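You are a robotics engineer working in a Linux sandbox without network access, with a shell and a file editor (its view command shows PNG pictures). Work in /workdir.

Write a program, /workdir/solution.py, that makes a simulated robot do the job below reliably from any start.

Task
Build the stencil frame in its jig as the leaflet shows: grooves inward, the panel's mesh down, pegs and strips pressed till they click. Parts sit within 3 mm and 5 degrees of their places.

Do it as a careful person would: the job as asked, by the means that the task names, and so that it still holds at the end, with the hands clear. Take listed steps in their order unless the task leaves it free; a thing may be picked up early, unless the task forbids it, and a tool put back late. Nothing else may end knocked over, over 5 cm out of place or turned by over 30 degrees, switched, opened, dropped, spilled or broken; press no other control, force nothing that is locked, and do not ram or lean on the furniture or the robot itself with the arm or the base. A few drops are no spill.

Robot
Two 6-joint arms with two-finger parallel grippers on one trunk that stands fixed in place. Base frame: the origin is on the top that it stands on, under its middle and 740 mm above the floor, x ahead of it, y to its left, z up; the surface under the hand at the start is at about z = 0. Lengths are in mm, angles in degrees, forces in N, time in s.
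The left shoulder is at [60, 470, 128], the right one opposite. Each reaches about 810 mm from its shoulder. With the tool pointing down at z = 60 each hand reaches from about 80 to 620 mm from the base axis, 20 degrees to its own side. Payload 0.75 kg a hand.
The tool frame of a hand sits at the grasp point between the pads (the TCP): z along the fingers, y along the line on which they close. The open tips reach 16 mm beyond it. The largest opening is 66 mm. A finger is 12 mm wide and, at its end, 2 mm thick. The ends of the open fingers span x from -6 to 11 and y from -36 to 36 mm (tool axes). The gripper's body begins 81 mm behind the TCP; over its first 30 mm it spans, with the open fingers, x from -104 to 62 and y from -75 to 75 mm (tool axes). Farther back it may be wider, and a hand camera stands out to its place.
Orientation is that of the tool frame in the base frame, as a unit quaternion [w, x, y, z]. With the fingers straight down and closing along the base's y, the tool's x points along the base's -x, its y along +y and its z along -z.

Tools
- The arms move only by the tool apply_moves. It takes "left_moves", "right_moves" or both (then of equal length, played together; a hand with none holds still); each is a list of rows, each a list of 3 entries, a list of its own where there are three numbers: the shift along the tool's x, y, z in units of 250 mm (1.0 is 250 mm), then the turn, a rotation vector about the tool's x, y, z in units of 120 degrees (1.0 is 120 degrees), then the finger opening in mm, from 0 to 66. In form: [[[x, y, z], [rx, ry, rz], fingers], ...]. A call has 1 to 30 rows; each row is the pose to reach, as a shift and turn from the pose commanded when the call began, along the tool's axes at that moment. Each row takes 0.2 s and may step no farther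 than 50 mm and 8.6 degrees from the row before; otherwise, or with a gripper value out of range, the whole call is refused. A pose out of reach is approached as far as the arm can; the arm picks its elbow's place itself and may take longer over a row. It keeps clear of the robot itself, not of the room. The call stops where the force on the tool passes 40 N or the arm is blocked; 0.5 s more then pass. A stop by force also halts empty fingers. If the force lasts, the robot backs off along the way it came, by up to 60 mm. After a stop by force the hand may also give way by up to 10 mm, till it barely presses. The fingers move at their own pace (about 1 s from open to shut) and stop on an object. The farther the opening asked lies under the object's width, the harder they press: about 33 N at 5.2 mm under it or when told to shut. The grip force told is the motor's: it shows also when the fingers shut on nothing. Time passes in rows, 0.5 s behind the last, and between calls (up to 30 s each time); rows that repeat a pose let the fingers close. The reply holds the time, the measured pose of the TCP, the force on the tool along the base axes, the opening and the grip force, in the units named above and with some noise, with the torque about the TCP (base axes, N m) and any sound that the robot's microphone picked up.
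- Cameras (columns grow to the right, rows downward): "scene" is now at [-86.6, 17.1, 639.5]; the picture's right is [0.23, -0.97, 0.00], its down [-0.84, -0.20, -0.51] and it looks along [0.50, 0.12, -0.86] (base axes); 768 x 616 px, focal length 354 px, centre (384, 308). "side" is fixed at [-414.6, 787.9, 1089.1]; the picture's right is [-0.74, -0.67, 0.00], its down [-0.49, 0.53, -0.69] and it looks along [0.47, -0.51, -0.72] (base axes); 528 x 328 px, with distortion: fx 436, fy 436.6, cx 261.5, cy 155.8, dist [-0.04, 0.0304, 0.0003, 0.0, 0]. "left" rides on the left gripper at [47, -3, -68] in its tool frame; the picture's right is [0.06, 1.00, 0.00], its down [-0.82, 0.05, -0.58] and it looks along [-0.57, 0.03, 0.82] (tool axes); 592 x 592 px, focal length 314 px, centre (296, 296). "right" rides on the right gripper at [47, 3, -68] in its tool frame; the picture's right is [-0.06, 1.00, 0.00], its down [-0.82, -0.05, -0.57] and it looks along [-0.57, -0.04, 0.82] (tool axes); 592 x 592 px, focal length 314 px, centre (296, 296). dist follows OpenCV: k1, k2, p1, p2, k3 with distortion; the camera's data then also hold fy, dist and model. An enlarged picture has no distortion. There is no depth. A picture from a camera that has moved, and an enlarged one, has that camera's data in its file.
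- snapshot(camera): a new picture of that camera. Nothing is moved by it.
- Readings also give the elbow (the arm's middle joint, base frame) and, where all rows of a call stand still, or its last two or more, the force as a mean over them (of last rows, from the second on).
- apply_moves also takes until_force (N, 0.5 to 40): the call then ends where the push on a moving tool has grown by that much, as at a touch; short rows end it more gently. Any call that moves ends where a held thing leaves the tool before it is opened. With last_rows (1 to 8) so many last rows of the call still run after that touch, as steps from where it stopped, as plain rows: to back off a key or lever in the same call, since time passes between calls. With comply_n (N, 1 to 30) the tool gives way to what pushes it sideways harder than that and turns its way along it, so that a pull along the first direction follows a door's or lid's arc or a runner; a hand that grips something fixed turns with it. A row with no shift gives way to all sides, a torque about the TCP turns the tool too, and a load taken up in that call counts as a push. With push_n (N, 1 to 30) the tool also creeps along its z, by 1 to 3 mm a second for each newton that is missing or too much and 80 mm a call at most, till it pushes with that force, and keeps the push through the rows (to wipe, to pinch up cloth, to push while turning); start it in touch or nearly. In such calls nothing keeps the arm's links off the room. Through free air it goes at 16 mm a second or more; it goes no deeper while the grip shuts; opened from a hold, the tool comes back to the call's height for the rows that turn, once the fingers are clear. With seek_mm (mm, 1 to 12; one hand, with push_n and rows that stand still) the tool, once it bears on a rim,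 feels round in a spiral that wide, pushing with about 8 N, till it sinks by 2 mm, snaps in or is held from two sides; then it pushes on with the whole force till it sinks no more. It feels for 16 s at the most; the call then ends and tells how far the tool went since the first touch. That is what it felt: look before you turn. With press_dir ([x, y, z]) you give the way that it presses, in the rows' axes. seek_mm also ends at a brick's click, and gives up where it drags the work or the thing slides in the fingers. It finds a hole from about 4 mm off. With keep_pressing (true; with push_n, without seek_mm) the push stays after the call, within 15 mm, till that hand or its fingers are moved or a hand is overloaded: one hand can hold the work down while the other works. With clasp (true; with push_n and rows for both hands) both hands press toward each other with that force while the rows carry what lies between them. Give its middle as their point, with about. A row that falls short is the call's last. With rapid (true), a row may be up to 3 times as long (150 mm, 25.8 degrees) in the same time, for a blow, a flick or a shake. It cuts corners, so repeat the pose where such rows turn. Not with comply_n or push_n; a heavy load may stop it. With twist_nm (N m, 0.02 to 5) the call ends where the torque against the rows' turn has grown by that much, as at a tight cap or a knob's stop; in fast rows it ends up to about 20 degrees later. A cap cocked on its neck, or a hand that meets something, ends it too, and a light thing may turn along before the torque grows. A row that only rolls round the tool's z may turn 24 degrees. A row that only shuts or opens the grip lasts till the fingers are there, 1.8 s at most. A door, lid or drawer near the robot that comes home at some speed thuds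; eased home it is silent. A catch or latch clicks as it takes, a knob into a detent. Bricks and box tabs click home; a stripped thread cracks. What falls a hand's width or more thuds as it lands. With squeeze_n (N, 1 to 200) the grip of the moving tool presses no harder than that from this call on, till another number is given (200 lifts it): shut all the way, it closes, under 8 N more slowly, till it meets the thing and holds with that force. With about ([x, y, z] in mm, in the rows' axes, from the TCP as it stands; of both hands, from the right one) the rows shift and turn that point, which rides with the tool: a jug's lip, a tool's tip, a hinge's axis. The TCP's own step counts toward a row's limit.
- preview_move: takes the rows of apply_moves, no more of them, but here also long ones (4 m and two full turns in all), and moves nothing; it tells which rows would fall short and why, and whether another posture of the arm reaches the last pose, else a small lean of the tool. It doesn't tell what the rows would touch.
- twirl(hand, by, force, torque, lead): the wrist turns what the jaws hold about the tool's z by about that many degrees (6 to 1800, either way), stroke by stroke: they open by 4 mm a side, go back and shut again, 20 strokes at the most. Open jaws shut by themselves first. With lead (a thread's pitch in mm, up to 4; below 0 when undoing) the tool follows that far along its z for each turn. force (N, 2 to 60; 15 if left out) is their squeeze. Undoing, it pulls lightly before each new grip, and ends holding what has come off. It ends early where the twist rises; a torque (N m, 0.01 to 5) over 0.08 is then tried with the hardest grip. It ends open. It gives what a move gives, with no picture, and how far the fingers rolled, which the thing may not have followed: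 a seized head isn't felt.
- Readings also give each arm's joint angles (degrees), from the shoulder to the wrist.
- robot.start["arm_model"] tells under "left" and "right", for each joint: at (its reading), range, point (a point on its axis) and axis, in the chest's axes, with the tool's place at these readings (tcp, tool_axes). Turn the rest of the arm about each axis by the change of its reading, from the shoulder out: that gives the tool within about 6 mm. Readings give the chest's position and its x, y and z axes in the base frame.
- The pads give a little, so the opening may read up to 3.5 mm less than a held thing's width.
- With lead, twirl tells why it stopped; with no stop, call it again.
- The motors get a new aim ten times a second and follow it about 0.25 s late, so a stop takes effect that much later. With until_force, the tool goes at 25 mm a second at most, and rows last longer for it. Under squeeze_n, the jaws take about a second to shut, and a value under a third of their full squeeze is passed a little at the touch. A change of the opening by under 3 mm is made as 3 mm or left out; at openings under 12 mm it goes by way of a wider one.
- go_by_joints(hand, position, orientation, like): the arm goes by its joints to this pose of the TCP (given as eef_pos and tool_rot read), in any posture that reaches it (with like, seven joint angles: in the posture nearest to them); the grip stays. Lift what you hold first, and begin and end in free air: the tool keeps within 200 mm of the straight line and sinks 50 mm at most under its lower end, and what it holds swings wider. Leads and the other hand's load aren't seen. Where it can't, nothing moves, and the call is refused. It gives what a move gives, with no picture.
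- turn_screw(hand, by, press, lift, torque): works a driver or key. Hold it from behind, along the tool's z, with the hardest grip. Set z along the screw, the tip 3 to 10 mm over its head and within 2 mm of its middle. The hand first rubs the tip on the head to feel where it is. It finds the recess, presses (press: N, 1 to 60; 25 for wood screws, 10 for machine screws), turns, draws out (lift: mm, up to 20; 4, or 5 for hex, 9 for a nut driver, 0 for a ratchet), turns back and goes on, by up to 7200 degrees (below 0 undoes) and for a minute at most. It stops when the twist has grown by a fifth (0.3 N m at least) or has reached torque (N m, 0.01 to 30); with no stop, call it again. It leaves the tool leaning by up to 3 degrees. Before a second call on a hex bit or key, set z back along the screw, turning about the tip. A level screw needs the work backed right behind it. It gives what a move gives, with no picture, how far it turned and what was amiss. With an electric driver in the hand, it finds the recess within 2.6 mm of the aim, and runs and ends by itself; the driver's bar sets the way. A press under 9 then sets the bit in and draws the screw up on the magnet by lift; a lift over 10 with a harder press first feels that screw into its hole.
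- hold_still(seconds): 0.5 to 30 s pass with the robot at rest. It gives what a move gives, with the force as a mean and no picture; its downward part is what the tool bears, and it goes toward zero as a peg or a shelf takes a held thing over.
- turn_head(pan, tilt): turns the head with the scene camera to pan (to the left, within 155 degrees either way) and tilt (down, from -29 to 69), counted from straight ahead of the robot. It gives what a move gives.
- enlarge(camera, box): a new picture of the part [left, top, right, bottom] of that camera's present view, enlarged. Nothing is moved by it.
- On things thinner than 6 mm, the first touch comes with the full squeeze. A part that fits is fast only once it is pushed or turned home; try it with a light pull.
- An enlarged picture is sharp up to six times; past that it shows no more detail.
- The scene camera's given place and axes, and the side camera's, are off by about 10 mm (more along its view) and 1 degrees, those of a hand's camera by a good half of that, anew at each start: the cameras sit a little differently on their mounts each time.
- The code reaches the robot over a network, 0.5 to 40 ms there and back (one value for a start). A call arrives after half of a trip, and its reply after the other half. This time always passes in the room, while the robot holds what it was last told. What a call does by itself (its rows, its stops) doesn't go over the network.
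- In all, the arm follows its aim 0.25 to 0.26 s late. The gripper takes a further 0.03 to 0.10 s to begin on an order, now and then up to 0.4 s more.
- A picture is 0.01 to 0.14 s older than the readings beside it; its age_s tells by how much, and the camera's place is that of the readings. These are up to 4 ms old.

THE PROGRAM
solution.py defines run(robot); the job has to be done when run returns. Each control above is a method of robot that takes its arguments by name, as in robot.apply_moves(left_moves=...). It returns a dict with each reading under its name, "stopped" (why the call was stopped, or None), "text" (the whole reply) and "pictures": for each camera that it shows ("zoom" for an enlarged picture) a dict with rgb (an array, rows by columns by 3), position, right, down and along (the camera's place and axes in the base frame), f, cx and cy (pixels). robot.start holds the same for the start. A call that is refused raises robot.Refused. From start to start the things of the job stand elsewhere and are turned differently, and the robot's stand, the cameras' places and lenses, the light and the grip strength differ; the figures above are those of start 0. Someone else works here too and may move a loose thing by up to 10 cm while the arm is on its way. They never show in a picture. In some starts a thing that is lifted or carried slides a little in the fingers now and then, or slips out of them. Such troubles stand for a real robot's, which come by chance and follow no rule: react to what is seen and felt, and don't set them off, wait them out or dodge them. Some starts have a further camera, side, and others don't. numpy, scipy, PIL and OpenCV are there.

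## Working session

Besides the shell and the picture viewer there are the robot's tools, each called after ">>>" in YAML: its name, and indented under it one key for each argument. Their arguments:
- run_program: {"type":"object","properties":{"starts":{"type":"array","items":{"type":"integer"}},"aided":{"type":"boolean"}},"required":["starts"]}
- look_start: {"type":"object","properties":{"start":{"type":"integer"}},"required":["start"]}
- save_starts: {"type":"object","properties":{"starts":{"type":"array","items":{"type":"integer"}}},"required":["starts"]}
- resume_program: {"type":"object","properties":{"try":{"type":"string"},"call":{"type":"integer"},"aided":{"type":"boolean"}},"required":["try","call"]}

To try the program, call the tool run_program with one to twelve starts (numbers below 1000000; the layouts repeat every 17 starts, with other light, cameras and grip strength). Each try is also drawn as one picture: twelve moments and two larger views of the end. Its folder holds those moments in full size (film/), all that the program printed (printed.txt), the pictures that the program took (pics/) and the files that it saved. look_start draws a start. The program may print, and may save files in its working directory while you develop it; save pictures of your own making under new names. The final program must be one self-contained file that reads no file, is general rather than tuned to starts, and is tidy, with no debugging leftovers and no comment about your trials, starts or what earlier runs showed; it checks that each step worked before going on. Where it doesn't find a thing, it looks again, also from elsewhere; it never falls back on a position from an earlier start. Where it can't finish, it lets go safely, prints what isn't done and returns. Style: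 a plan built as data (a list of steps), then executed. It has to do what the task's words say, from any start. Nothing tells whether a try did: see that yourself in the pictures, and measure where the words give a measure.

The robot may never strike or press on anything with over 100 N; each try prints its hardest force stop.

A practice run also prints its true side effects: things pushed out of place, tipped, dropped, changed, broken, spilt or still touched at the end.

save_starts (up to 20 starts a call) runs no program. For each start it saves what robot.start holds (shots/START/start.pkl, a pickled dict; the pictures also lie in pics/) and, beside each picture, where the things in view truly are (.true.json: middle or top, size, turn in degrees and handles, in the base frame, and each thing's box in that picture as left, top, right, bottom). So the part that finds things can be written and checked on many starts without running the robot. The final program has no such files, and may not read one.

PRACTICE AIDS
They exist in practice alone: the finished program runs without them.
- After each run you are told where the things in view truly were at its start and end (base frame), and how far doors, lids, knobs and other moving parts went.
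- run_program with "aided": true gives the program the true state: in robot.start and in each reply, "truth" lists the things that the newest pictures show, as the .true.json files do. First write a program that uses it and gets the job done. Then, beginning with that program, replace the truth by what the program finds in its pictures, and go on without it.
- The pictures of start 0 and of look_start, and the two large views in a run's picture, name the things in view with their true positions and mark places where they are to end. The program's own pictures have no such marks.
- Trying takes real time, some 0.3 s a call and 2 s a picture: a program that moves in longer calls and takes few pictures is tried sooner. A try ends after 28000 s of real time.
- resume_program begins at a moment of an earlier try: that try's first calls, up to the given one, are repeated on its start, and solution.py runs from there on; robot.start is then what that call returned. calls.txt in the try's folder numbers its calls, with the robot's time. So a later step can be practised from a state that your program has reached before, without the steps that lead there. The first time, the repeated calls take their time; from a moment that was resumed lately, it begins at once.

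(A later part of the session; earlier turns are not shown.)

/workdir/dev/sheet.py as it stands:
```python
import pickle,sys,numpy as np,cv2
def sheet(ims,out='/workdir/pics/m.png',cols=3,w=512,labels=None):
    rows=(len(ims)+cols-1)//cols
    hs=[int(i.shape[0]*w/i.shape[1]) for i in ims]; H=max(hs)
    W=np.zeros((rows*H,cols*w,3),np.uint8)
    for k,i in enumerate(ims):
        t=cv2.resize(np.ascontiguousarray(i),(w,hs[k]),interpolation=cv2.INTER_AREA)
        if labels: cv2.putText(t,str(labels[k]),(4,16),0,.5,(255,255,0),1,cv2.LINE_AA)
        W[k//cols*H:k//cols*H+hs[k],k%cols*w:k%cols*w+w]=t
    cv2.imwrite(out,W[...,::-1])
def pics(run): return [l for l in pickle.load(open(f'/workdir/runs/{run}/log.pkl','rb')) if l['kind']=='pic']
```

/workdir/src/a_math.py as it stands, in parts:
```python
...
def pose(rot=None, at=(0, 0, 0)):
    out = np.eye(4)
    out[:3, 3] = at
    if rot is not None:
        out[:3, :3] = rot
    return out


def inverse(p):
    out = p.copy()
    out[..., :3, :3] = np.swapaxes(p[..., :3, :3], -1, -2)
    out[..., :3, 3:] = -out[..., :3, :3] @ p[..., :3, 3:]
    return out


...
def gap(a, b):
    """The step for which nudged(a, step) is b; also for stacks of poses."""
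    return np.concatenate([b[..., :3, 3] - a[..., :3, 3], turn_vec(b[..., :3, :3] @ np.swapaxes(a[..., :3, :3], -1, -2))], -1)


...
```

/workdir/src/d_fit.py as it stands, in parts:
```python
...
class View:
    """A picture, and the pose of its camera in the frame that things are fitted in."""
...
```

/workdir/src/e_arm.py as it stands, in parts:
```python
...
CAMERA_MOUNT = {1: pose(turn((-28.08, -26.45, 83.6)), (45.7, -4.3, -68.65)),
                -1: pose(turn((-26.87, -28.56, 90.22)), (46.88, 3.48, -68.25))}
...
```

```bash
cd /workdir && f(){ awk '/STEP seat long bar 1/{f=1} /STEP seat peg 2/{f=0} f' runs/024_start$1/out.txt | grep -E '^STEP|TROUBLE|CHAOS|bars|enter|level|  lay|seated|plan|slid' | sed 's/  */ /g; s/\[(.fit_part.*//' | cut -c1-90; }; f 120 | head -120
```

```text
STEP seat long bar 1 56 332.0
 plan left 1.4 -0.6 1 [('left', 33.7, 0)]
 bars []
 enter -6.53 [-0.36 0.78 2.47 -0.27 0.53 0.19] [-0.46 0.74]
 level 0.7
 lay 0.8 [-0.24 0.11 0.2 -0.16 0.07 0.05] 1.3
 seated 0.26 -0.27 [-0.22 -0.05 -0.4 -0.34 -0.01 0.01]
STEP seat long bar 2 81 373.2
 plan left 1.58 -0.42 0 [('left', 33.7, 15)]
 bars [1.0]
 enter -6.53 [ 0.25 -0.21 2.47 0.23 0.05 -0.11] [ 0.24 -0.16]
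 level 1.44
 lay 1.06 [-0.02 -0.32 -0.07 0.19 0.34 0.17] 1.3
 seated 0.92 0.02 [-0.15 -0.21 -0.28 0.79 0.03 0.24]
STEP seat short bar 1 118 439.0
 plan right inf 8.9 0 [('right', 33.3, 0), ('left', 34.0, 180)]
 plan left inf 4.96 0 [('left', 33.3, 180), ('right', 34.0, 0)]
 plan right inf 8.9 0 [('right', 33.3, 0), ('left', 34.0, 180)]
 plan left inf 5.01 0 [('left', 33.3, 179), ('right', 34.0, 0)]
 plan right 5.16 3.16 0 [('right', 33.3, 2)]
 bars [0.7, 0.8]
 enter 2.64 [ 0.33 0.24 12.64 0.02 -0.19 -0.03] [0.36 0.25]
 bars [0.9, 0.7]
 enter 2.95 [-0.62 -0.28 12.95 1.22 0.12 0.6 ] [-0.65 -0.06]
 bars [0.9, 0.9]
 enter 3.1 [-1.14 0.9 13.1 0.43 0.06 0.04] [-1.16 0.98]
 bars [1.6, 1.5]
 enter 3.76 [-0.53 0.66 13.76 -0.09 -0. -0.3 ] [-0.54 0.65]
 bars [2.2, 2.3]
 enter 4.57 [-0.69 0.52 14.57 -0.04 0.35 -0.05] [-0.77 0.55]
 bars [2.8, 1.4]
 enter 4.05 [-0.54 0.74 14.05 -0.22 0.89 -0.11] [-0.69 0.71]
 bars [3.5, 1.3]
 plan right inf 8.63 0 [('right', 33.3, 20), ('left', 34.0, 30)]
TROUBLE seat short bar 1 a short bar cannot be brought to its place 273 
 slid 1 0.8 [-0.07 -0.15 0. ]
 slid 1 0.87 [0.1 0.03 0.01]
STEP seat short bar 1 290 738.7
 plan left 1.4 -0.6 1 [('left', 33.3, 1)]
 bars [2.3, 1.2]
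 enter -8.37 [-1.62 -1.16 1.63 -0.76 0.67 0.14] [-1.74 -1.29]
 level 1.22
 lay 0.69 [ 0.14 -0.08 -0.54 0.04 0.08 -0.11] 1.3
 seated 0.92 0.28 [-0.55 0.34 0.04 0.03 0.65 -0.1 ]
STEP seat short bar 2 320 791.6
 plan right inf 8.9 0 [('right', 33.3, 15), ('left', 34.0, 180)]
 plan left inf 4.9 0 [('left', 33.3, 180), ('right', 34.0, 0)]
 plan right 4.78 2.78 0 [('right', 33.3, 0)]
 bars [4.1, 2.3, 1.6]
TROUBLE seat short bar 2 a long bar has been pushed out of its place 376 
 slid 1 0.8 [-0.13 -0.21 0.01]
 slid 1 0.87 [0.11 0.03 0.01]
STEP seat long bar 2 394 954.3
STEP seat long bar 2 410 998.4
 plan left 1.51 -0.49 0 [('left', 33.7, 1)]
 bars [1.7]
 enter -5.44 [-0.28 -0.17 3.56 -0.04 0.44 -0.02] [-0.36 -0.16]
 level 0.75
 lay 0.82 [ 0.05 -0.28 0.18 0.05 0.07 0.04] 1.3
 seated 0.61 -0.16 [-0.56 -0.03 -0.31 0.32 0.02 0.06]
STEP seat short bar 1 435 1037.4
 plan right inf 8.97 0 [('right', 33.3, 1), ('left', 34.0, 165)]
CHAOS short bar [ 32.23 -152.28 181.46] 446
TROUBLE seat short bar 1 the short bar has slipped in the fingers 448 
 slid 1 0.81 [-0.06 -0.14 0. ]
 slid 1 0.87 [0.11 0.02 0.01]
STEP seat short bar 1 459 1077.3
 plan left 1.4 -0.6 1 [('left', 33.3, 0)]
 bars [1.6, 0.8]
 enter -5.75 [-1.52 -1.12 4.25 -0.88 0.88 -0. ] [-1.69 -1.28]
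 level 1.12
 lay 0.92 [ 0.05 0.2 -0.3 -0.08 -0.11 -0.15] 1.3
 seated 1.01 0.62 [-0.27 0.55 0.13 0.19 0.53 -0.23]
STEP seat short bar 2 487 1131.5
 plan left 1.97 -0.03 0 [('left', 33.3, 15)]
 bars [1.4, 0.5, 1.3]
 enter -7.94 [ 0.36 0.58 2.06 -0.18 0.11 -0.03] [0.34 0.54]
 level 2.76
 lay 7.73 [1.3 0.89 7.73 0.92 0.13 0.04] 1.3
 seated 1.57 0.4 [ 1.16 0.7 0. -0.03 1.15 -0.02]
STEP seat peg 1 525 1194.9
 plan right inf 14.12 0 [('right', 6.3, 91), ('left', 30.0, 90)]
 plan left inf 6.73 0 [('left', 28.9, 91), ('right', 18.0, 15)]
 plan right 1.69 -0.31 1 [('right', 16.6, 10)]
 bars [0.3, 1.3, 0.9, 1.2]
 enter 8.63 [-1.75 0.63 26.63 1.64 -0.45 0.7 ] [-1.64 1.05]
 bars [0.3, 1.4, 1.2, 1.7]
 enter 8.14 [-1.88 0.73 26.14 0.4 0.21 0.59] [-1.93 0.84]
 bars [0.3, 1.2, 1.3, 2.0]
 plan right inf 10.33 0 [('right', 16.6, 18), ('left', 7.8, 180)]
 plan left inf 5.03 0 [('left', 6.3, 179), ('right', 18.0, 0)]
 plan right 1.82 -0.18 1 [('right', 16.3, 0)]
 bars [0.1, 0.9, 1.0, 1.8]
 enter 7.31 [-2.23 1.31 25.31 -0.43 -0.69 -3.8 ] [-2.06 1.21]
 bars [0.1, 1.3, 1.2, 2.6]
 enter 7.03 [-2.06 1.21 25.03 -0.98 -0.57 -0.51] [-1.93 0.96]
 bars [0.7, 1.8, 1.6, 2.6]
 enter 8.01 [-2.29 1.66 26.01 -0.96 -0.06 -5.89] [-2.32 1.4 ]
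 bars [0.7, 1.6, 2.0, 2.2]
 enter 8.12 [-1.85 0.85 26.12 -0.9 -1.1 2.71] [-1.58 0.62]
 bars [1.8, 2.1, 2.1, 2.6]
 enter 8.38 [-2.87 1.4 26.38 -1.01 -0.88 -2.23] [-2.67 1.14]
 bars [1.8, 2.0, 2.1, 2.2]
 enter 8.18 [-2.38 1.29 26.18 -0.91 -1.33 -1.81] [-2.06 1.05]
 bars [1.8, 2.0, 2.0, 1.7]
 enter 8.09 [-1.21 0.62 26.09 0.26 1.42 2.75] [-1.61 0.68]
 bars [2.2, 2.0, 1.9, 1.9]
 enter 8.36 [-1.58 0.95 26.36 -0.69 0.41 0.9 ] [-1.72 0.77]
 bars [2.2, 2.0, 1.9, 1.9]
TROUBLE seat peg 1 a long bar has been pushed out of its place 777 
 slid 1 0.79 [-0.16 -0.32 -0.02]
 slid 1 0.88 [ 0.09 -0.05 -0. ]
STEP seat long bar 2 794 1691.1
STEP seat long bar 2 810 1739.8
STEP seat long bar 2 827 1783.6
 plan left 1.5 -0.5 0 [('left', 33.7, 1)]
 bars [1.9]
 enter -5.68 [-0.91 -1.14 3.32 -0.45 0.34 -0.02] [-0.98 -1.22]
 level -1.27
 lay 1.32 [-0.22 -0.44 0.21 0.28 -0.16 0.08] 1.3
```

```bash
cd /workdir && head -14 runs/024_start120/out.txt | cut -c1-150; awk '/STEP seat short bar 1 118/{f=1} /bars \[0.9, 0.9\]/{f=0} f' runs/024_start120/out.txt | sed 's/  */ /g' | cut -c1-170 | head -50;  awk '/STEP seat peg 1 525/{f=1} /bars \[0.3, 1.2, 1.3, 2.0\]/{f=0} f' runs/024_start120/out.txt | sed 's/  */ /g' | cut -c1-170 | head -40
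```

```text
STEP find the jig and the parts 0 0.0
  survey 0 [('long bar', [-379, -131, 18], 0.77), ('long bar', [-300, -71, 18], 0.73), ('short bar', [295, 78, 18], 0.81), ('short bar', [304, 211, 15
STEP calibrate the left arm 12 5.3
  calibrated left 9
  calibrated left 9
  calibrated left 9
  calibrated left 9
STEP calibrate the right arm 36 104.5
  calibrated right 9
  calibrated right 9
  calibrated right 9
  calibrated right 9
STEP seat long bar 1 56 332.0
  pick long bar [-300.38  -70.9    18.26] tilt 0.25 cost 2.91 [('left', 34.0, 48.0, 0)]
STEP seat short bar 1 118 439.0
 pick short bar [295.25 78.26 18.47] tilt 0.22 cost 2.8 [('right', 34.0, 48.0, 0)]
 lying short bar [ 0.4 -0. 0.8 0.63 0.01 0.12] 0.86 #11@121
 reach 1.1 [ 0.04 -0.52 -1.1 -0.12 0.07 -0.25]
 close 34.0 33.3 32.7
 fit [ 4.75 0.29 -5.88 -0.46 -0.19 -0.39] [(220, 0.86)] cam 0.0 rest 0 0.0 #12@128
 plan right inf 8.9 0 [('right', 33.3, 0), ('left', 34.0, 180)]
 fit [ 0.15 -0.1 -0.16 -0.17 0.03 0.02] [(220, 0.82), (145, 0.85)] cam 0.37 rest 0 0.0 #13@135
 reach 0.77 [ 0.69 -0.35 0.19 0.08 -0.07 0.02]
 close 34.0 33.3 32.8
 fit [-1.18 0.18 0.04 -0.21 -0.35 0.25] [(129, 0.9), (220, 0.78)] cam 0.29 rest 0 0.0 #14@143
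 plan left inf 4.96 0 [('left', 33.3, 180), ('right', 34.0, 0)]
 fit [-0.05 0.01 -0.01 -0.06 0.04 -0.03] [(129, 0.89), (220, 0.77)] cam 0.28 rest 0 0.0 #15@150
 reach 0.99 [-0.33 -0.93 -0.27 0.31 -0.03 -0.06]
 close 34.0 33.3 33.1
 fit [ 4.7 0.12 -6.91 -0.06 -0.13 0.11] [(220, 0.83), (151, 0.87)] cam 0.32 rest 0 0.0 #16@157
 plan right inf 8.9 0 [('right', 33.3, 0), ('left', 34.0, 180)]
 fit [-0.01 0. -0.03 0.03 -0.03 -0.04] [(220, 0.82), (145, 0.88)] cam 0.68 rest 0 0.0 #17@164
 reach 0.75 [-0.47 0.45 0.75 0.15 -0.47 0.43]
 close 34.0 33.3 32.8
 fit [-0.19 0.22 -0.9 0.01 0.15 -0.55] [(131, 0.9), (220, 0.79)] cam 0.27 rest 0 0.0 #18@172
 plan left inf 5.01 0 [('left', 33.3, 179), ('right', 34.0, 0)]
 fit [ 0.59 -0.09 -0.36 -0.19 -0.03 0. ] [(127, 0.9), (220, 0.71)] cam 0.15 rest 0 0.0 #19@181
 reach 0.82 [ 0.77 -0.28 0.01 -0.24 -0.02 -0.16]
 close 34.0 33.3 32.1
 fit [ 3.12 0.07 -6.05 2.08 0.35 0.08] [(220, 0.79), (153, 0.68)] cam 1.19 rest 0 0.0 #20@189
 plan right 5.16 3.16 0 [('right', 33.3, 2)]
 helper 253.1
 fit [ 2.05 0.29 -0.36 -1.37 -0.5 -0.08] [(220, 0.9), (220, 0.81)] cam 0.46 rest 413 0.86 #21@198
 bars [0.7, 0.8]
 hover 1.47 [ 0.67 0.31 0.72 -0.2 -0.64 -0.01]
 enter 2.64 [ 0.33 0.24 12.64 0.02 -0.19 -0.03] [0.36 0.25]
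 fit [-0.48 0.02 -0.45 -0.21 -3.48 -0.01] [(220, 0.89), (220, 0.76)] cam 0.29 rest 430 0.84 #22@210
 bars [0.9, 0.7]
 hover 1.43 [-0.43 -0.54 0.05 1. -0.19 0.02]
 enter 2.95 [-0.62 -0.28 12.95 1.22 0.12 0.6 ] [-0.65 -0.06]
 fit [-0.3 0.01 -0.25 -0.01 -2.26 -0.05] [(220, 0.91), (220, 0.79)] cam 0.37 rest 411 0.86 #23@223
STEP seat peg 1 525 1194.9
 pick peg [ 209.32 -101.25 17.52] tilt 90.99 cost 10.02 [('right', 7.8, 17.8, 15), ('left', 18.0, 30.0, 33)]
 lying peg [ 0.33 -0.05 0.54 0.56 0.35 -0.77] 0.61 #64@529
 reach 0.96 [-0.18 -0.7 -0.96 -0.42 0.37 0.21]
 close 7.8 6.3 33.5
 fit [ 4.71 0.27 -5.15 -0.16 0.87 -0.23] [(29, 0.87)] cam 0.0 rest 0 0.0 #65@536
 plan right inf 14.12 0 [('right', 6.3, 91), ('left', 30.0, 90)]
 fit [ 0.53 -0.06 -0.76 -0.1 0.45 0.98] [(29, 0.72), (34, 0.94)] cam 0.33 rest 0 0.0 #66@544
 reach 0.96 [0.48 0.83 0.12 0.17 0.28 0.59]
 close 30.0 28.9 33.6
 fit [-0.61 0.16 0.82 0.75 -0.19 1.61] [(71, 0.9), (92, 0.62)] cam 0.29 rest 0 0.0 #67@554
 plan left inf 6.73 0 [('left', 28.9, 91), ('right', 18.0, 15)]
 fit [ 0.59 -0.13 -1.25 -0.63 0.21 -0.28] [(71, 0.83), (19, 0.92)] cam 0.41 rest 1217 0.75 #68@564
 reach 0.28 [ 0.15 -0.06 -0.28 0.19 -0.32 -0.13]
 close 18.0 16.6 32.7
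 fit [ 0.98 0.21 -1.18 -1.14 11.22 -0.04] [(31, 0.93), (60, 0.39)] cam 0.28 rest 883 0.72 #69@575
 fit [ 2.1 0.26 -2.93 0.2 4.44 0.02] [(26, 1.02), (58, 0.43)] cam 0.42 rest 899 0.73 #70@575
 plan right 1.69 -0.31 1 [('right', 16.6, 10)]
 helper 252.31
 fit [-0.71 0.03 1.84 -0.95 5.01 -0.03] [(25, 0.81), (27, 0.31)] cam 0.29 rest 858 0.86 #71@584
 fit [ 2.3 -0.03 -4.48 1.49 -6.18 0.08] [(28, 0.87), (22, 0.76)] cam 0.39 rest 861 0.85 #72@584
 bars [0.3, 1.3, 0.9, 1.2]
 hover 3.17 [-1.11 0.54 5.71 1.21 -0.66 0.56]
 enter 8.63 [-1.75 0.63 26.63 1.64 -0.45 0.7 ] [-1.64 1.05]
 fit [ 0.08 -0.03 -0.32 0.05 -0.84 -0.01] [(28, 0.81), (19, 0.65)] cam 0.08 rest 842 0.86 #73@599
 bars [0.3, 1.4, 1.2, 1.7]
 hover 2.87 [-1.51 0.63 5.17 0.34 0.12 0.51]
 enter 8.14 [-1.88 0.73 26.14 0.4 0.21 0.59] [-1.93 0.84]
 fit [-0.1 -0.05 -0.03 0.08 -0.78 -0.01] [(28, 0.84), (10, 0.89)] cam 0.26 rest 838 0.86 #74@614
```

```bash
cd /workdir && cat src/e_arm.py src/h_survey.py
```

```text
# ---------------------------------------------------------------- arm kinematics

SHOULDER = np.array([60, 470, 128.])        # of the left arm; the right one is its mirror image
UPPER_ARM, UPPER_BEND = math.hypot(59.55, 300), math.degrees(math.atan2(59.55, 300))
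FOREARM, HAND_LENGTH = 300.0, 199.74
JOINT_RANGE = np.array([[-120, -70, 20, -165, 14, -170], [120, 66, 168, 165, 121, 170.]])
CAMERA_MOUNT = {1: pose(turn((-28.08, -26.45, 83.6)), (45.7, -4.3, -68.65)),
                -1: pose(turn((-26.87, -28.56, 90.22)), (46.88, 3.48, -68.25))}
ERROR_SIZE = np.r_[0.5, 0.5, 0.6, 1.5, 1.5, 1.5,        # joint zeros
                   14, 14, 2, 0.2, 0.2, 1.0,            # place of the arm's foot beside the jig
                   1.5, 0.8, 1.2,                       # link lengths
                   0.4, 0.4, 0.4, 0.25, 0.25, 0.25,     # fingers on the wrist
                   4, 4, 4, 0.7, 0.7, 0.7]              # camera on the hand


def rotations(axis, angles):
    """A stack of rotations about one coordinate axis."""
    c, s = np.cos(np.radians(angles)), np.sin(np.radians(angles))
    out = np.zeros(np.shape(angles) + (3, 3))
    i, j = (axis + 1) % 3, (axis + 2) % 3
    out[..., axis, axis], out[..., i, i], out[..., j, j], out[..., i, j], out[..., j, i] = 1, c, c, -s, s
    return out


class Arm:
    """Joint angles to tool poses and back, for stacks of them, with the given errors of build."""

    def __init__(self, side, base=ORIGIN, errors=0 * ERROR_SIZE):
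        self.side, self.base, self.errors = side, base, errors
        self.zeros = errors[:6]
        self.foot = nudged(base @ pose(at=SHOULDER * (1, side, 1)), errors[6:12])
        self.stand_off, self.upper, self.fore = errors[12:15] + (0, UPPER_ARM, FOREARM)
        self.tip = nudged(pose(at=(0, 0, HAND_LENGTH)), errors[15:21])
        self.mount = nudged(CAMERA_MOUNT[side], errors[21:])

    def chain(self, q):
        """Elbow, wrist and tool pose."""
        q = np.asarray(q, float) + self.zeros
        waist = rotations(2, q[..., 0])
        elbow = waist[..., 0] * self.stand_off + (waist @ rotations(1, q[..., 1] + UPPER_BEND))[..., 2] * self.upper
        fore = waist @ rotations(1, q[..., 1] + q[..., 2])
        wrist = np.zeros(q.shape[:-1] + (4, 4))
        wrist[..., :3, :3] = fore @ rotations(2, q[..., 3]) @ rotations(1, q[..., 4]) @ rotations(2, q[..., 5])
        wrist[..., :3, 3], wrist[..., 3, 3] = elbow + fore[..., 2] * self.fore, 1
        wrist = self.foot @ wrist
        return carry(self.foot, elbow), wrist[..., :3, 3], wrist @ self.tip

    def tool(self, q):
        return self.chain(q)[2]

    def joints(self, tool):
        """The angles with the elbow up and the wrist bent down; NaN where the arm is too short."""
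        wrist = inverse(self.foot) @ tool @ inverse(self.tip)
        x, y, z = np.moveaxis(wrist[..., :3, 3], -1, 0)
        out = np.hypot(x, y) - self.stand_off
        cosine = (out ** 2 + z ** 2 - self.upper ** 2 - self.fore ** 2) / (2 * self.upper * self.fore)
        bend = np.arccos(np.where(np.abs(cosine) < 1, cosine, np.nan))
        lift = np.arctan2(out, z) - np.arctan2(self.fore * np.sin(bend), self.upper + self.fore * cosine)
        waist, lift, bend = np.degrees(np.arctan2(y, x)), np.degrees(lift), np.degrees(bend)
        w = rotations(1, -lift - bend) @ rotations(2, -waist) @ wrist[..., :3, :3]
        hand = np.degrees([np.arctan2(w[..., 1, 2], w[..., 0, 2]), np.arccos(np.clip(w[..., 2, 2], -1, 1)),
                           np.arctan2(w[..., 2, 1], -w[..., 2, 0])])
        return np.stack([waist, lift - UPPER_BEND, bend + UPPER_BEND, *hand], -1) - self.zeros

    def slopes(self, q, point=(0, 0, 0)):
        """How a point of the tool shifts and turns for a degree of each joint."""
        tools = self.tool(q + np.vstack([np.zeros(6), 0.01 * np.eye(6)])) @ pose(at=point)
        return gap(tools[0], tools[1:]).T / 0.01

    def weight_on_joints(self, q):
        """The torque of gravity on each joint, in N m."""
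        elbow, wrist, tool = self.chain(q[..., None, :] + np.vstack([np.zeros(6), 0.01 * np.eye(6)]))
        energy = 7.9 * elbow[..., 2] + 7.9 * wrist[..., 2] + 3.5 * tool[..., 2, 3]
        return (energy[..., :1] - energy[..., 1:]) / 1000 / math.radians(0.01)


def joint_room(q):
    """Degrees to the nearest joint limit; below 0 for postures that can't be taken."""
    return np.nan_to_num(np.minimum(q - JOINT_RANGE[0], JOINT_RANGE[1] - q).min(-1), nan=-99)


def calibrated(arm, sightings):
    """The arm whose errors explain best where its camera was found: joint angles, pose and covariance for each."""
    q, found = np.array([s[0] for s in sightings]), np.array([s[1] for s in sightings])
    floor = np.diag([0.25, 0.25, 0.25, 0.06, 0.06, 0.06]) ** 2
    whiten = np.array([np.linalg.inv(np.linalg.cholesky(3 * s[2] + floor)) for s in sightings])

    def misses(errors):
        tried = Arm(arm.side, arm.base, errors)
        return (whiten @ gap(tried.tool(q) @ tried.mount, found)[..., None])[..., 0]

    errors, weight = arm.errors, np.ones(len(q))
    for _ in range(3):
        miss = misses(errors)
        slope = np.stack([(miss - misses(errors + d)) / 0.01 for d in np.diag(ERROR_SIZE) * 0.01], -1)
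        for _ in range(4):
            normal = np.eye(len(errors)) + np.einsum('n,nij,nik->jk', weight, slope, slope)
            step = np.linalg.solve(normal, np.einsum('n,nij,ni->j', weight, slope, miss) - errors / ERROR_SIZE)
            weight = 1 / (1 + ((miss - slope @ step) ** 2).sum(1) / 15)
        errors = errors + step * ERROR_SIZE
    return Arm(arm.side, arm.base, errors)
# ---------------------------------------------------------------- finding the station

def stitched(tiles):
    """One picture out of enlarged parts of the same view."""
    f = tiles[0]['f']
    starts = [-np.array([t['cx'], t['cy']]) * f / t['f'] for t in tiles]
    low = np.floor(np.min(starts, 0))
    size = np.ceil(np.max([s + np.array(t['rgb'].shape[1::-1]) * f / t['f'] for s, t in zip(starts, tiles)], 0) - low)
    rgb = np.zeros((int(size[1]), int(size[0]), 3), np.uint8)
    for start, tile in zip(starts, tiles):
        scale = f / tile['f']
        shift = start - low + (scale - 1) / 2
        warp = np.array([[scale, 0, shift[0]], [0, scale, shift[1]]])
        cv2.warpAffine(tile['rgb'], warp, rgb.shape[1::-1], rgb, cv2.INTER_LINEAR, cv2.BORDER_TRANSPARENT)
    axes = {key: np.mean([t[key] for t in tiles], 0) for key in ('position', 'right', 'down', 'along')}
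    return dict(axes, rgb=rgb, f=f, cx=-low[0], cy=-low[1])


def blobs(mask, least):
    """The pixels, as columns and rows, of each patch of a mask that has at least so many."""
    count, labels, stats, _ = cv2.connectedComponentsWithStats(mask.astype(np.uint8))
    for i in range(1, count):
        x, y, w, h, area = stats[i]
        if area >= least:
            yield np.argwhere(labels[y:y + h, x:x + w] == i)[:, ::-1] + (x, y)


def fit_camera(view, marks, others, reach, sigma=(20, 20, 20, 3, 3, 3)):
    """The camera's pose, its covariance and the traces, from the edges of some bodies that others may hide."""
    def layout(x):
        eye = inverse(nudged(view.camera, x))
        around = [(shape, eye @ at, 1.5) for shape, at in others if shape is not BOARD] + view.hiding
        seen = [(shape, eye @ at, 0.5) for shape, at in marks]
        return [(view, *mark[:2], around + [m for m in seen if m is not mark and m[0] is not BOARD]) for mark in seen]
    x, covariance, traces = solve(layout, sigma, reach)
    return nudged(view.camera, x), covariance, traces


def slid(view, marks, others):
    """How some bodies have slid over the table since a fixed camera was placed among them, as far as that can be seen."""
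    fixed, fits = view.camera, []
    for x, y, yaw in itertools.product((0, 25, -25), (0, 25, -25), (0, 7, -7)):
        view.camera = pose(rot_z(yaw), (x, y, 0)) @ fixed
        for reach in (14, 3):
            view.camera, _, traces = fit_camera(view, marks, others, reach, (30, 30, 0.01, 0.01, 0.01, 4))
        fits.append((support(traces, 1.0), fixed @ inverse(view.camera)))
        if fits[-1][0] > 0.6:
            break
    view.camera, (score, move) = fixed, max(fits, key=lambda fit: fit[0])
    say('    slid', len(fits), score, gap(ORIGIN, move)[[0, 1, 5]])
    return move if score > 0.3 and norm(carry(move, JIG.box) - JIG.box, axis=1).max() > 0.8 else ORIGIN


def aimed(view):
    """The view's camera, moved so that the jig's corners fall on the yellow in its picture."""
    tops = CORNERS.skin(6)[CORNERS.skin(6)[:, 2] > 31]
    yellow = cv2.GaussianBlur(np.maximum(view.evidence('yellow'), 0), (0, 0), 3)
    yellow = cv2.copyMakeBorder(yellow, 1, 1, 1, 1, cv2.BORDER_CONSTANT)
    shifts, tried = np.array(list(itertools.product(range(-75, 76, 3), repeat=2))), []
    for roll, ahead in itertools.product(range(-9, 10, 2), (-24, -8, 8, 24)):
        camera = view.camera @ pose(rot_z(roll), (0, 0, ahead))
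        pixels = view.project(carry(inverse(camera), tops))
        column, row = np.moveaxis(np.clip(pixels + shifts[:, None] + 1, 0, view.size + 1).astype(int), -1, 0)
        scores = yellow[row, column].sum(1) * (1 - (roll / 50) ** 2 - (ahead / 150) ** 2)
        right, down = np.degrees(shifts[scores.argmax()] / view.f)
        tried.append((scores.max(), camera @ pose(turn((down, -right, 0)))))
    return max(tried, key=lambda t: t[0])[1]


def find_station(picture):
    """The poses of the robot's base and of the picture's camera in the jig's frame, or None."""
    view = View(picture)
    patches = [view.on_level(p, 30) for p in blobs(view.evidence('yellow') > 0, (view.f / 70) ** 2)]
    spots = np.array([p.mean(0) for p in patches if 30 < np.ptp(p, axis=0).max() < 90]).reshape(-1, 3)
    wanted = np.array([(x * 128, y * 101, 30) for x in (1, -1) for y in (1, -1)])
    guesses = []
    for a, b in itertools.permutations(spots, 2):
        if abs(norm(a - b) - 2 * math.hypot(128, 101)) < 25:
            yaw = math.degrees(math.atan2(*(a - b)[1::-1]) - math.atan2(101, 128))
            jig = pose(rot_z(yaw), (a + b) / 2 * (1, 1, 0))
            if norm(carry(jig, wanted)[:, None] - spots, axis=2).min(1).max() < 20:
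                view.camera = inverse(jig) @ view.told
                camera, _, traces = fit_camera(view, STATION, [], 10)
                guesses.append((support(traces, 1.0), camera))
    score, camera = max(guesses, key=lambda g: g[0], default=(0, None))
    if score < 0.3:
        return None
    heading = turn_vec(camera[:3, :3] @ view.told[:3, :3].T)[2]
    aim = view.told[:3, 3] + view.told[:3, 2] * 300
    return pose(rot_z(heading), (camera[:3, 3] + camera[:3, 2] * 300 - rot_z(heading) @ aim) * (1, 1, 0)), camera


def colour_cast(views):
    """The factors on red, green and blue by which a camera's pictures of the board differ from its colour."""
    spots = np.array([(x, y, BOARD_TOP) for x in range(-430, 431, 10) for y in range(-155, 156, 10) if max(abs(x) - 30, abs(y)) > 135])
    seen = []
    for view in views:
        pixels = view.pixels(spots)
        column, row = pixels[((pixels > 0) & (pixels < view.size - 1)).all(1)].astype(int).T
        seen.append(view.rgb[row, column] + 1.0)
    seen = np.vstack(seen)
    ratios = seen / seen[:, 1:2] / BOARD_COLOUR
    ratios = ratios[(np.abs(ratios - 1) < 0.2).all(1) & (seen[:, 1] > 45)]
    cast = np.median(ratios, axis=0) if len(ratios) else np.ones(3)
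    close = (np.abs(ratios - cast) < 0.05).all(1)
    return ratios[close].mean(0) if close.any() else cast
```

```bash
cd /workdir && cat > dev/mounts.py <<'E'
"""mounts.py RUNPREFIX...: told camera mounts and lenses of the hands."""
import sys,glob; sys.path.insert(0,'/workdir/dev')
from load import *
np.set_printoptions(precision=2,suppress=True,linewidth=200)
def calls(f):
    f=open(f,'rb')
    while True:
        try: yield pickle.load(f)
        except Exception: return
for f in sorted(sum([glob.glob(f'/workdir/runs/{p}*/calls.pkl') for p in sys.argv[1:]],[])):
    name,kw,r=next(calls(f)); out=[]
    for n,s in (('left',1),('right',-1)):
        p=r['pictures'][n]; t=pose(Rotation.from_quat(np.roll(r[n+'_tool_rot'],-1)).as_matrix(),r[n+'_eef_pos'])
        c=pose(np.c_[p['right'],p['down'],p['along']],p['position']); g=gap(CAMERA_MOUNT[s],inverse(t)@c)
        out+=[g.round(1) if np.abs(g).max()>.3 else 'ok',round(p['f']),p['cx'],p.get('dist')]
    p=r['pictures']['scene']
    if any(not isinstance(o,str) for o in out[::4]) or '-a' in sys.argv: print(f.split('/')[-2],*out,round(p['f']),p['cx'],p.get('dist'))
E
python3 dev/mounts.py 024 -a;  python3 dev/mounts.py 019 021 022 023
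```

```text
024_start119 ok 314 296.0 None ok 314 296.0 None 291 384.0 None
024_start120 ok 314 296.0 None [-5.  -0.4  7.  -0.2 -0.  -0. ] 314 296.0 None 332 384.0 None
024_start121 ok 314 296.0 None ok 314 296.0 None 313 384.0 None
024_start122 [-3.1  0.2  4.3 -0.   0.   0. ] 314 296.0 None [-0.5  0.   1.  -0.1 -0.   0. ] 314 296.0 None 380 384.0 None
024_start124 [ 0.   0.3  0.2  0.  -0.  -0. ] 314 296.0 None [ 0.1  0.1 -0.4 -0.   0.   0. ] 314 296.0 None 351 384.0 None
024_start125 ok 314 296.0 None ok 314 296.0 None 323 384.0 None
024_start126 ok 314 296.0 None ok 314 296.0 None 382 384.0 None
024_start127 ok 314 296.0 None ok 314 296.0 None 329 384.0 None
024_start131 ok 314 296.0 None ok 314 296.0 None 377 384.0 None
024_start132 [ 0.  -0.3 -0.3 -0.1  0.1 -0.2] 314 296.0 None ok 314 296.0 None 302 384.0 None
024_start133 [-0.3  0.  -0.3  0.1  0.1 -0. ] 314 296.0 None ok 314 296.0 None 353 384.0 None
024_start134 [-0.4 -0.1  0.2 -0.  -0.   0.1] 314 296.0 None ok 314 296.0 None 316 384.0 None
019_start0 [ 0.2 -0.5 -0.2  0.  -0.   0. ] 314 296.0 None ok 314 296.0 None 354 384.0 None
019_start24 [ 0.1  0.1  0.4 -0.1 -0.   0. ] 314 296.0 None ok 314 296.0 None 363 384.0 None
019_start29 ok 314 296.0 None [ 0.2 -0.3 -0.3  0.   0.  -0.1] 314 296.0 None 372 384.0 None
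021_start30 ok 314 296.0 None [ 0.2 -0.4  0.2  0.   0.  -0. ] 314 296.0 None 328 384.0 None
021_start39 ok 314 296.0 None [-0.2  0.4 -0.1  0.  -0.1  0. ] 314 296.0 None 370 384.0 None
021_start42 [ 0.1 -0.4  0.2  0.1  0.1  0.1] 314 296.0 None ok 314 296.0 None 316 384.0 None
021_start43 [-0.  -0.3 -0.1 -0.1  0.1  0.1] 314 296.0 None ok 314 296.0 None 300 384.0 None
021_start44 [-0.3 -0.  -0.3  0.   0.   0.1] 314 296.0 None ok 314 296.0 None 396 384.0 None
022_start47 [0.  0.1 0.4 0.  0.1 0. ] 314 296.0 None [ 0.2 -0.3  0.3  0.1 -0.1 -0. ] 314 296.0 None 327 384.0 None
022_start48 ok 314 296.0 None [ 0.1 -0.3 -0.1 -0.1  0.1 -0. ] 314 296.0 None 346 384.0 None
022_start51 ok 314 296.0 None [ 0.3  0.   0.1  0.   0.  -0.1] 314 296.0 None 361 384.0 None
022_start54 [ 0.2 -0.1  0.3  0.1  0.1 -0.1] 314 296.0 None ok 314 296.0 None 398 384.0 None
023_start102 [-0.4 -0.  -0.  -0.1  0.1  0. ] 314 296.0 None ok 314 296.0 None 379 384.0 None
023_start106 [ 0.9 -0.   0.5  0.   0.1 -0. ] 314 296.0 None ok 314 296.0 None 334 384.0 None
023_start110 [ 0.   0.2 -0.4  0.   0.1 -0.1] 314 296.0 None [ 0.1  0.3  0.2  0.2  0.1 -0.1] 314 296.0 None 361 384.0 None
023_start111 ok 314 296.0 None [-0.3  0.2 -0.1  0.   0.   0.1] 314 296.0 None 366 384.0 None
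023_start116 ok 314 296.0 None [ 0.1 -0.3  0.1  0.   0.   0. ] 314 296.0 None 313 384.0 None
```

```bash
cd /workdir && cat > /tmp/mt.py <<'E'
import sys,glob; sys.path.insert(0,'/workdir/dev')
from load import *
np.set_printoptions(precision=2,suppress=True,linewidth=200)
def calls(f):
    f=open(f,'rb')
    while True:
        try: yield pickle.load(f)
        except Exception: return
allm={1:[],-1:[]}
for f in sorted(sum([glob.glob(f'/workdir/runs/{p}*/calls.pkl') for p in sys.argv[1:]],[])):
    last=None; M={1:[],-1:[]}; kinds=collections.Counter()
    for name,kw,r in calls(f):
        if not isinstance(r,dict): continue
        has='left_eef_pos' in r
        if has: last=r
        kinds[(name,has,tuple(r.get('pictures') or ()))]+=1
        for n,s in (('left',1),('right',-1)):
            p=(r.get('pictures') or {}).get(n)
            if p:
                t=pose(Rotation.from_quat(np.roll(last[n+'_tool_rot'],-1)).as_matrix(),last[n+'_eef_pos'])
                c=View(dict(p,rgb=np.zeros((8,8,3),np.uint8))).told; M[s].append(gap(CAMERA_MOUNT[s],inverse(t)@c))
    if '-k' in sys.argv: print(kinds)
    row=[]
    for s in M:
        m=np.array(M[s]); row+=[len(m),np.median(m,0),np.percentile(np.abs(m-np.median(m,0)),80,axis=0)[[0,2,3]]]; allm[s].append(np.median(m,0))
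    if '-k' in sys.argv or max(np.abs(row[1]).max(),np.abs(row[4]).max())>.25: print(f.split('/')[-2],*row)
for s in allm: print(s,np.median(allm[s],0),np.percentile(np.abs(allm[s]-np.median(allm[s],0)),80,axis=0))
E
python3 /tmp/mt.py 024_start120 024_start122 -k; python3 /tmp/mt.py 019 021 022 023 024; python3 - <<'E'
import pickle,glob,sys
sys.path.insert(0,'/workdir/dev')
from load import *
s=pickle.load(open('/workdir/shots/0/start.pkl','rb'))
print([k for k in s]); print({k:v for k,v in s['pictures']['right'].items() if k!='rgb'}); print(s['text'][:1500]); print(s['right_eef_pos'],s['right_tool_rot'])
E
```

```text
Counter({('apply_moves', True, ()): 1618, ('snapshot', False, ('left',)): 235, ('snapshot', False, ('right',)): 230, ('enlarge', False, ('zoom',)): 131, ('go_by_joints', True, ()): 2, ('start', True, ('scene', 'right', 'left', 'side')): 1, ('turn_head', True, ()): 1, ('snapshot', False, ('scene',)): 1})
024_start120 236 [ 0.02 -0.03 -0.   -0.01  0.05  0.06] [0.2 0.2 0.1] 231 [-4.98 -0.38  7.21 -0.03 -0.01 -0.  ] [0.19 0.19 0.13]
Counter({('apply_moves', True, ()): 2369, ('snapshot', False, ('left',)): 340, ('enlarge', False, ('zoom',)): 286, ('snapshot', False, ('right',)): 220, ('go_by_joints', True, ()): 5, ('start', True, ('scene', 'right', 'left', 'side')): 1, ('turn_head', True, ()): 1, ('snapshot', False, ('scene',)): 1})
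024_start122 341 [-3.01  0.12  4.35 -0.01  0.    0.05] [0.2  0.19 0.07] 221 [-0.56 -0.09  0.9  -0.    0.01 -0.01] [0.17 0.19 0.07]
1 [-1.49  0.05  2.17 -0.01  0.03  0.06] [1.52 0.08 2.17 0.   0.03 0.01]
-1 [-2.77 -0.23  4.06 -0.02  0.   -0.01] [2.21 0.15 3.15 0.02 0.01 0.01]
023_start106 57 [ 0.62 -0.04  0.44 -0.02  0.01  0.01] [0.21 0.19 0.07] 78 [ 0.07 -0.09 -0.03 -0.02  0.02 -0.02] [0.2  0.23 0.05]
024_start120 236 [ 0.02 -0.03 -0.   -0.01  0.05  0.06] [0.2 0.2 0.1] 231 [-4.98 -0.38  7.21 -0.03 -0.01 -0.  ] [0.19 0.19 0.13]
024_start122 341 [-3.01  0.12  4.35 -0.01  0.    0.05] [0.2  0.19 0.07] 221 [-0.56 -0.09  0.9  -0.    0.01 -0.01] [0.17 0.19 0.07]
024_start124 1 [ 0.05  0.32  0.16  0.04 -0.03 -0.02] [0. 0. 0.] 1 [ 0.06  0.13 -0.42 -0.02  0.04  0.01] [0. 0. 0.]
1 [ 0.02 -0.02 -0.03 -0.01  0.01  0.03] [0.05 0.04 0.04 0.02 0.02 0.05]
-1 [ 0.08 -0.05 -0.04 -0.02  0.02 -0.01] [0.04 0.04 0.05 0.02 0.02 0.06]
['stopped', 'text', 'clock', 'left_eef_pos', 'left_tool_rot', 'left_ft_force', 'left_torque', 'left_grip_width', 'left_grasp_force', 'left_joint angles', 'left_elbow', 'right_eef_pos', 'right_tool_rot', 'right_ft_force', 'right_torque', 'right_grip_width', 'right_grasp_force', 'right_joint angles', 'right_elbow', 'chest position', 'chest axes', 'head pan, tilt', 'pictures', 'arm_model']
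{'position': array([ 265.4, -165.6,  357. ]), 'right': array([ 0.06,  1.  , -0.01]), 'down': array([ 0.82, -0.04,  0.57]), 'along': array([ 0.57, -0.04, -0.82]), 'f': 313.5, 'cx': 296.0, 'cy': 296.0, 'age_s': 0.056}
clock: 0.0
left_eef_pos: [329.6, 130.8, 247.3]
left_tool_rot: [-0.004, 0.0, 1.0, 0.005]
left_ft_force: [0.0, -0.2, 0.4]
left_torque: [0.02, 0.03, 0.0]
left_grip_width: 66.0
left_grasp_force: 0.1
left_joint angles: [51.5, 16.0, 0.0, 64.9, 0.0, 99.8, 51.5]
left_elbow: [146.8, 359.9, 399.8]
right_eef_pos: [311.7, -169.5, 288.5]
right_tool_rot: [-0.003, -0.002, 1.0, -0.003]
right_ft_force: [-0.8, 0.4, -0.5]
right_torque: [-0.02, -0.01, 0.0]
right_grip_width: 66.0
right_grasp_force: 0.1
right_joint angles: [50.0, 8.4, 0.0, 67.6, 0.0, 104.5, 49.9]
right_elbow: [126.1, -391.0, 415.7]
chest position: [-0.1, 0.0, 128.1]
chest axes: [[1.0, 0.0004, 0.0], [-0.0004, 1.0, 0.0], [0.0, 0.0, 1.0]]
head pan, tilt: [13.1, 59.2]
[311.7, -169.5, 288.5] [-0.003, -0.002, 1.0, -0.003]
```

```bash
cd /workdir && grep -n "mount\|MOUNT\|Arm(" src/*.py | cut -c1-200; sed -n 1,60p src/d_fit.py
```

```text
src/e_arm.py:7:CAMERA_MOUNT = {1: pose(turn((-28.08, -26.45, 83.6)), (45.7, -4.3, -68.65)),
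src/e_arm.py:34:        self.mount = nudged(CAMERA_MOUNT[side], errors[21:])
src/e_arm.py:89:        tried = Arm(arm.side, arm.base, errors)
src/e_arm.py:90:        return (whiten @ gap(tried.tool(q) @ tried.mount, found)[..., None])[..., 0]
src/e_arm.py:101:    return Arm(arm.side, arm.base, errors)
src/g_hand.py:28:        self.nominal = self.arm = Arm(self.side)
src/g_hand.py:66:        self.q = self.nominal.joints(view.told @ inverse(self.nominal.mount))
src/g_hand.py:67:        view.posture, view.camera = self.q, self.tool @ self.arm.mount
src/g_hand.py:68:        view.hiding = [(self.gripper()[0][0], inverse(self.arm.mount), 1.5)]
src/l_cell.py:124:        cameras = tools @ hand.arm.mount
src/l_cell.py:158:            hand.arm = Arm(hand.side, base, hand.arm.errors)
src/l_cell.py:292:            view.camera = hand.arm.tool(view.posture) @ hand.arm.mount
src/l_cell.py:305:            hand.arm = Arm(hand.side, self.base)
src/n_watch.py:149:    postures = helper.arm.joints(cameras @ inverse(helper.arm.mount))
src/n_watch.py:150:    own = unit(point - (tool @ hand.arm.mount)[:3, 3])
src/n_watch.py:173:            say('    helper', norm(point - (helper.tool @ helper.arm.mount)[:3, 3]))
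# ---------------------------------------------------------------- fitting models to pictures

BOARD_COLOUR = (0.92, 1, 0.905)     # red, green and blue, in a light in which the pegs are grey


class View:
    """A picture, and the pose of its camera in the frame that things are fitted in."""

    def __init__(self, picture, camera=None, hiding=(), tint=(1, 1, 1)):
        self.rgb, self.hiding, self.maps = picture['rgb'], list(hiding), {}
        self.f, self.centre = picture['f'], np.array([picture['cx'], picture['cy']]) - 0.5
        self.size = np.array(self.rgb.shape[1::-1])
        axes = np.c_[picture['right'], picture['down'], picture['along']]
        self.told = pose(Rotation.from_matrix(axes).as_matrix(), picture['position'])
        self.camera = self.told if camera is None else camera
        self.posture = None     # of the arm that carries the camera
        self.image = cv2.GaussianBlur(self.rgb / np.float32(tint), (0, 0), 0.8)

    @property
    def scale(self):
        """About how many pixels a millimetre on the table takes."""
        return self.f * max(-self.camera[2, 2], 0.5) / max(self.camera[2, 3] - 15, 50)

    def evidence(self, colour):
        """For each pixel, 1 where it surely shows a material, -1 where it surely doesn't."""
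        if colour not in self.maps:
            self.maps[colour] = self.peg_evidence() if colour == 'black' else 2 * likeness(colour, self.image) - 1
        return self.maps[colour]

    def peg_evidence(self):
        """Pegs show by their grey; on the jig, which has their hue, by their sharp edges."""
        grey = greyness(self.image, self.scale)
        on_jig = cv2.dilate(np.uint8(outline_mask(self, JIG.solids, ORIGIN, 0, self.size)), disc(7)) > 0
        floor = on_jig & (cv2.erode(cv2.morphologyEx(grey, cv2.MORPH_CLOSE, disc(3)), disc(9)) > 0.5)
        level = cv2.GaussianBlur(np.log(self.image.mean(2) + 5), (0, 0), 0.7)
        slope = cv2.magnitude(cv2.Sobel(level, -1, 1, 0), cv2.Sobel(level, -1, 0, 1)) / 8 * floor
        edges = ramp(slope, 0.012, 0.03 + 2 * np.median(slope[floor]) if floor.any() else 1)
        enclosed = cv2.erode(cv2.morphologyEx(np.float32(edges), cv2.MORPH_CLOSE, disc(12 * self.scale)), disc(3))
        enclosed = cv2.morphologyEx(enclosed, cv2.MORPH_OPEN, disc(5 * self.scale))
        return np.where(on_jig, np.minimum(grey, 2 * enclosed - 1), grey)

    def project(self, local):
        """Pixels of points that are given in the camera's axes."""
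        return local[..., :2] / np.maximum(local[..., 2:], 1.0) * self.f + self.centre

    def pixels(self, points):
        return self.project(carry(inverse(self.camera), points))

    def on_level(self, pixels, z):
        """The points at height z that pixels show."""
        flat = (np.asarray(pixels) - self.centre) / self.f
        rays = flat @ self.camera[:3, :2].T + self.camera[:3, 2]
        return self.camera[:3, 3] + rays * (z - self.camera[2, 3]) / np.minimum(rays[..., 2:], -1e-3)

    def sample(self, pixels):
        pixels = pixels.astype(np.float32)
        return cv2.remap(self.image, pixels[..., 0], pixels[..., 1], cv2.INTER_LINEAR, borderMode=cv2.BORDER_REPLICATE)


def outline_mask(view, solids, at, low, size):
```

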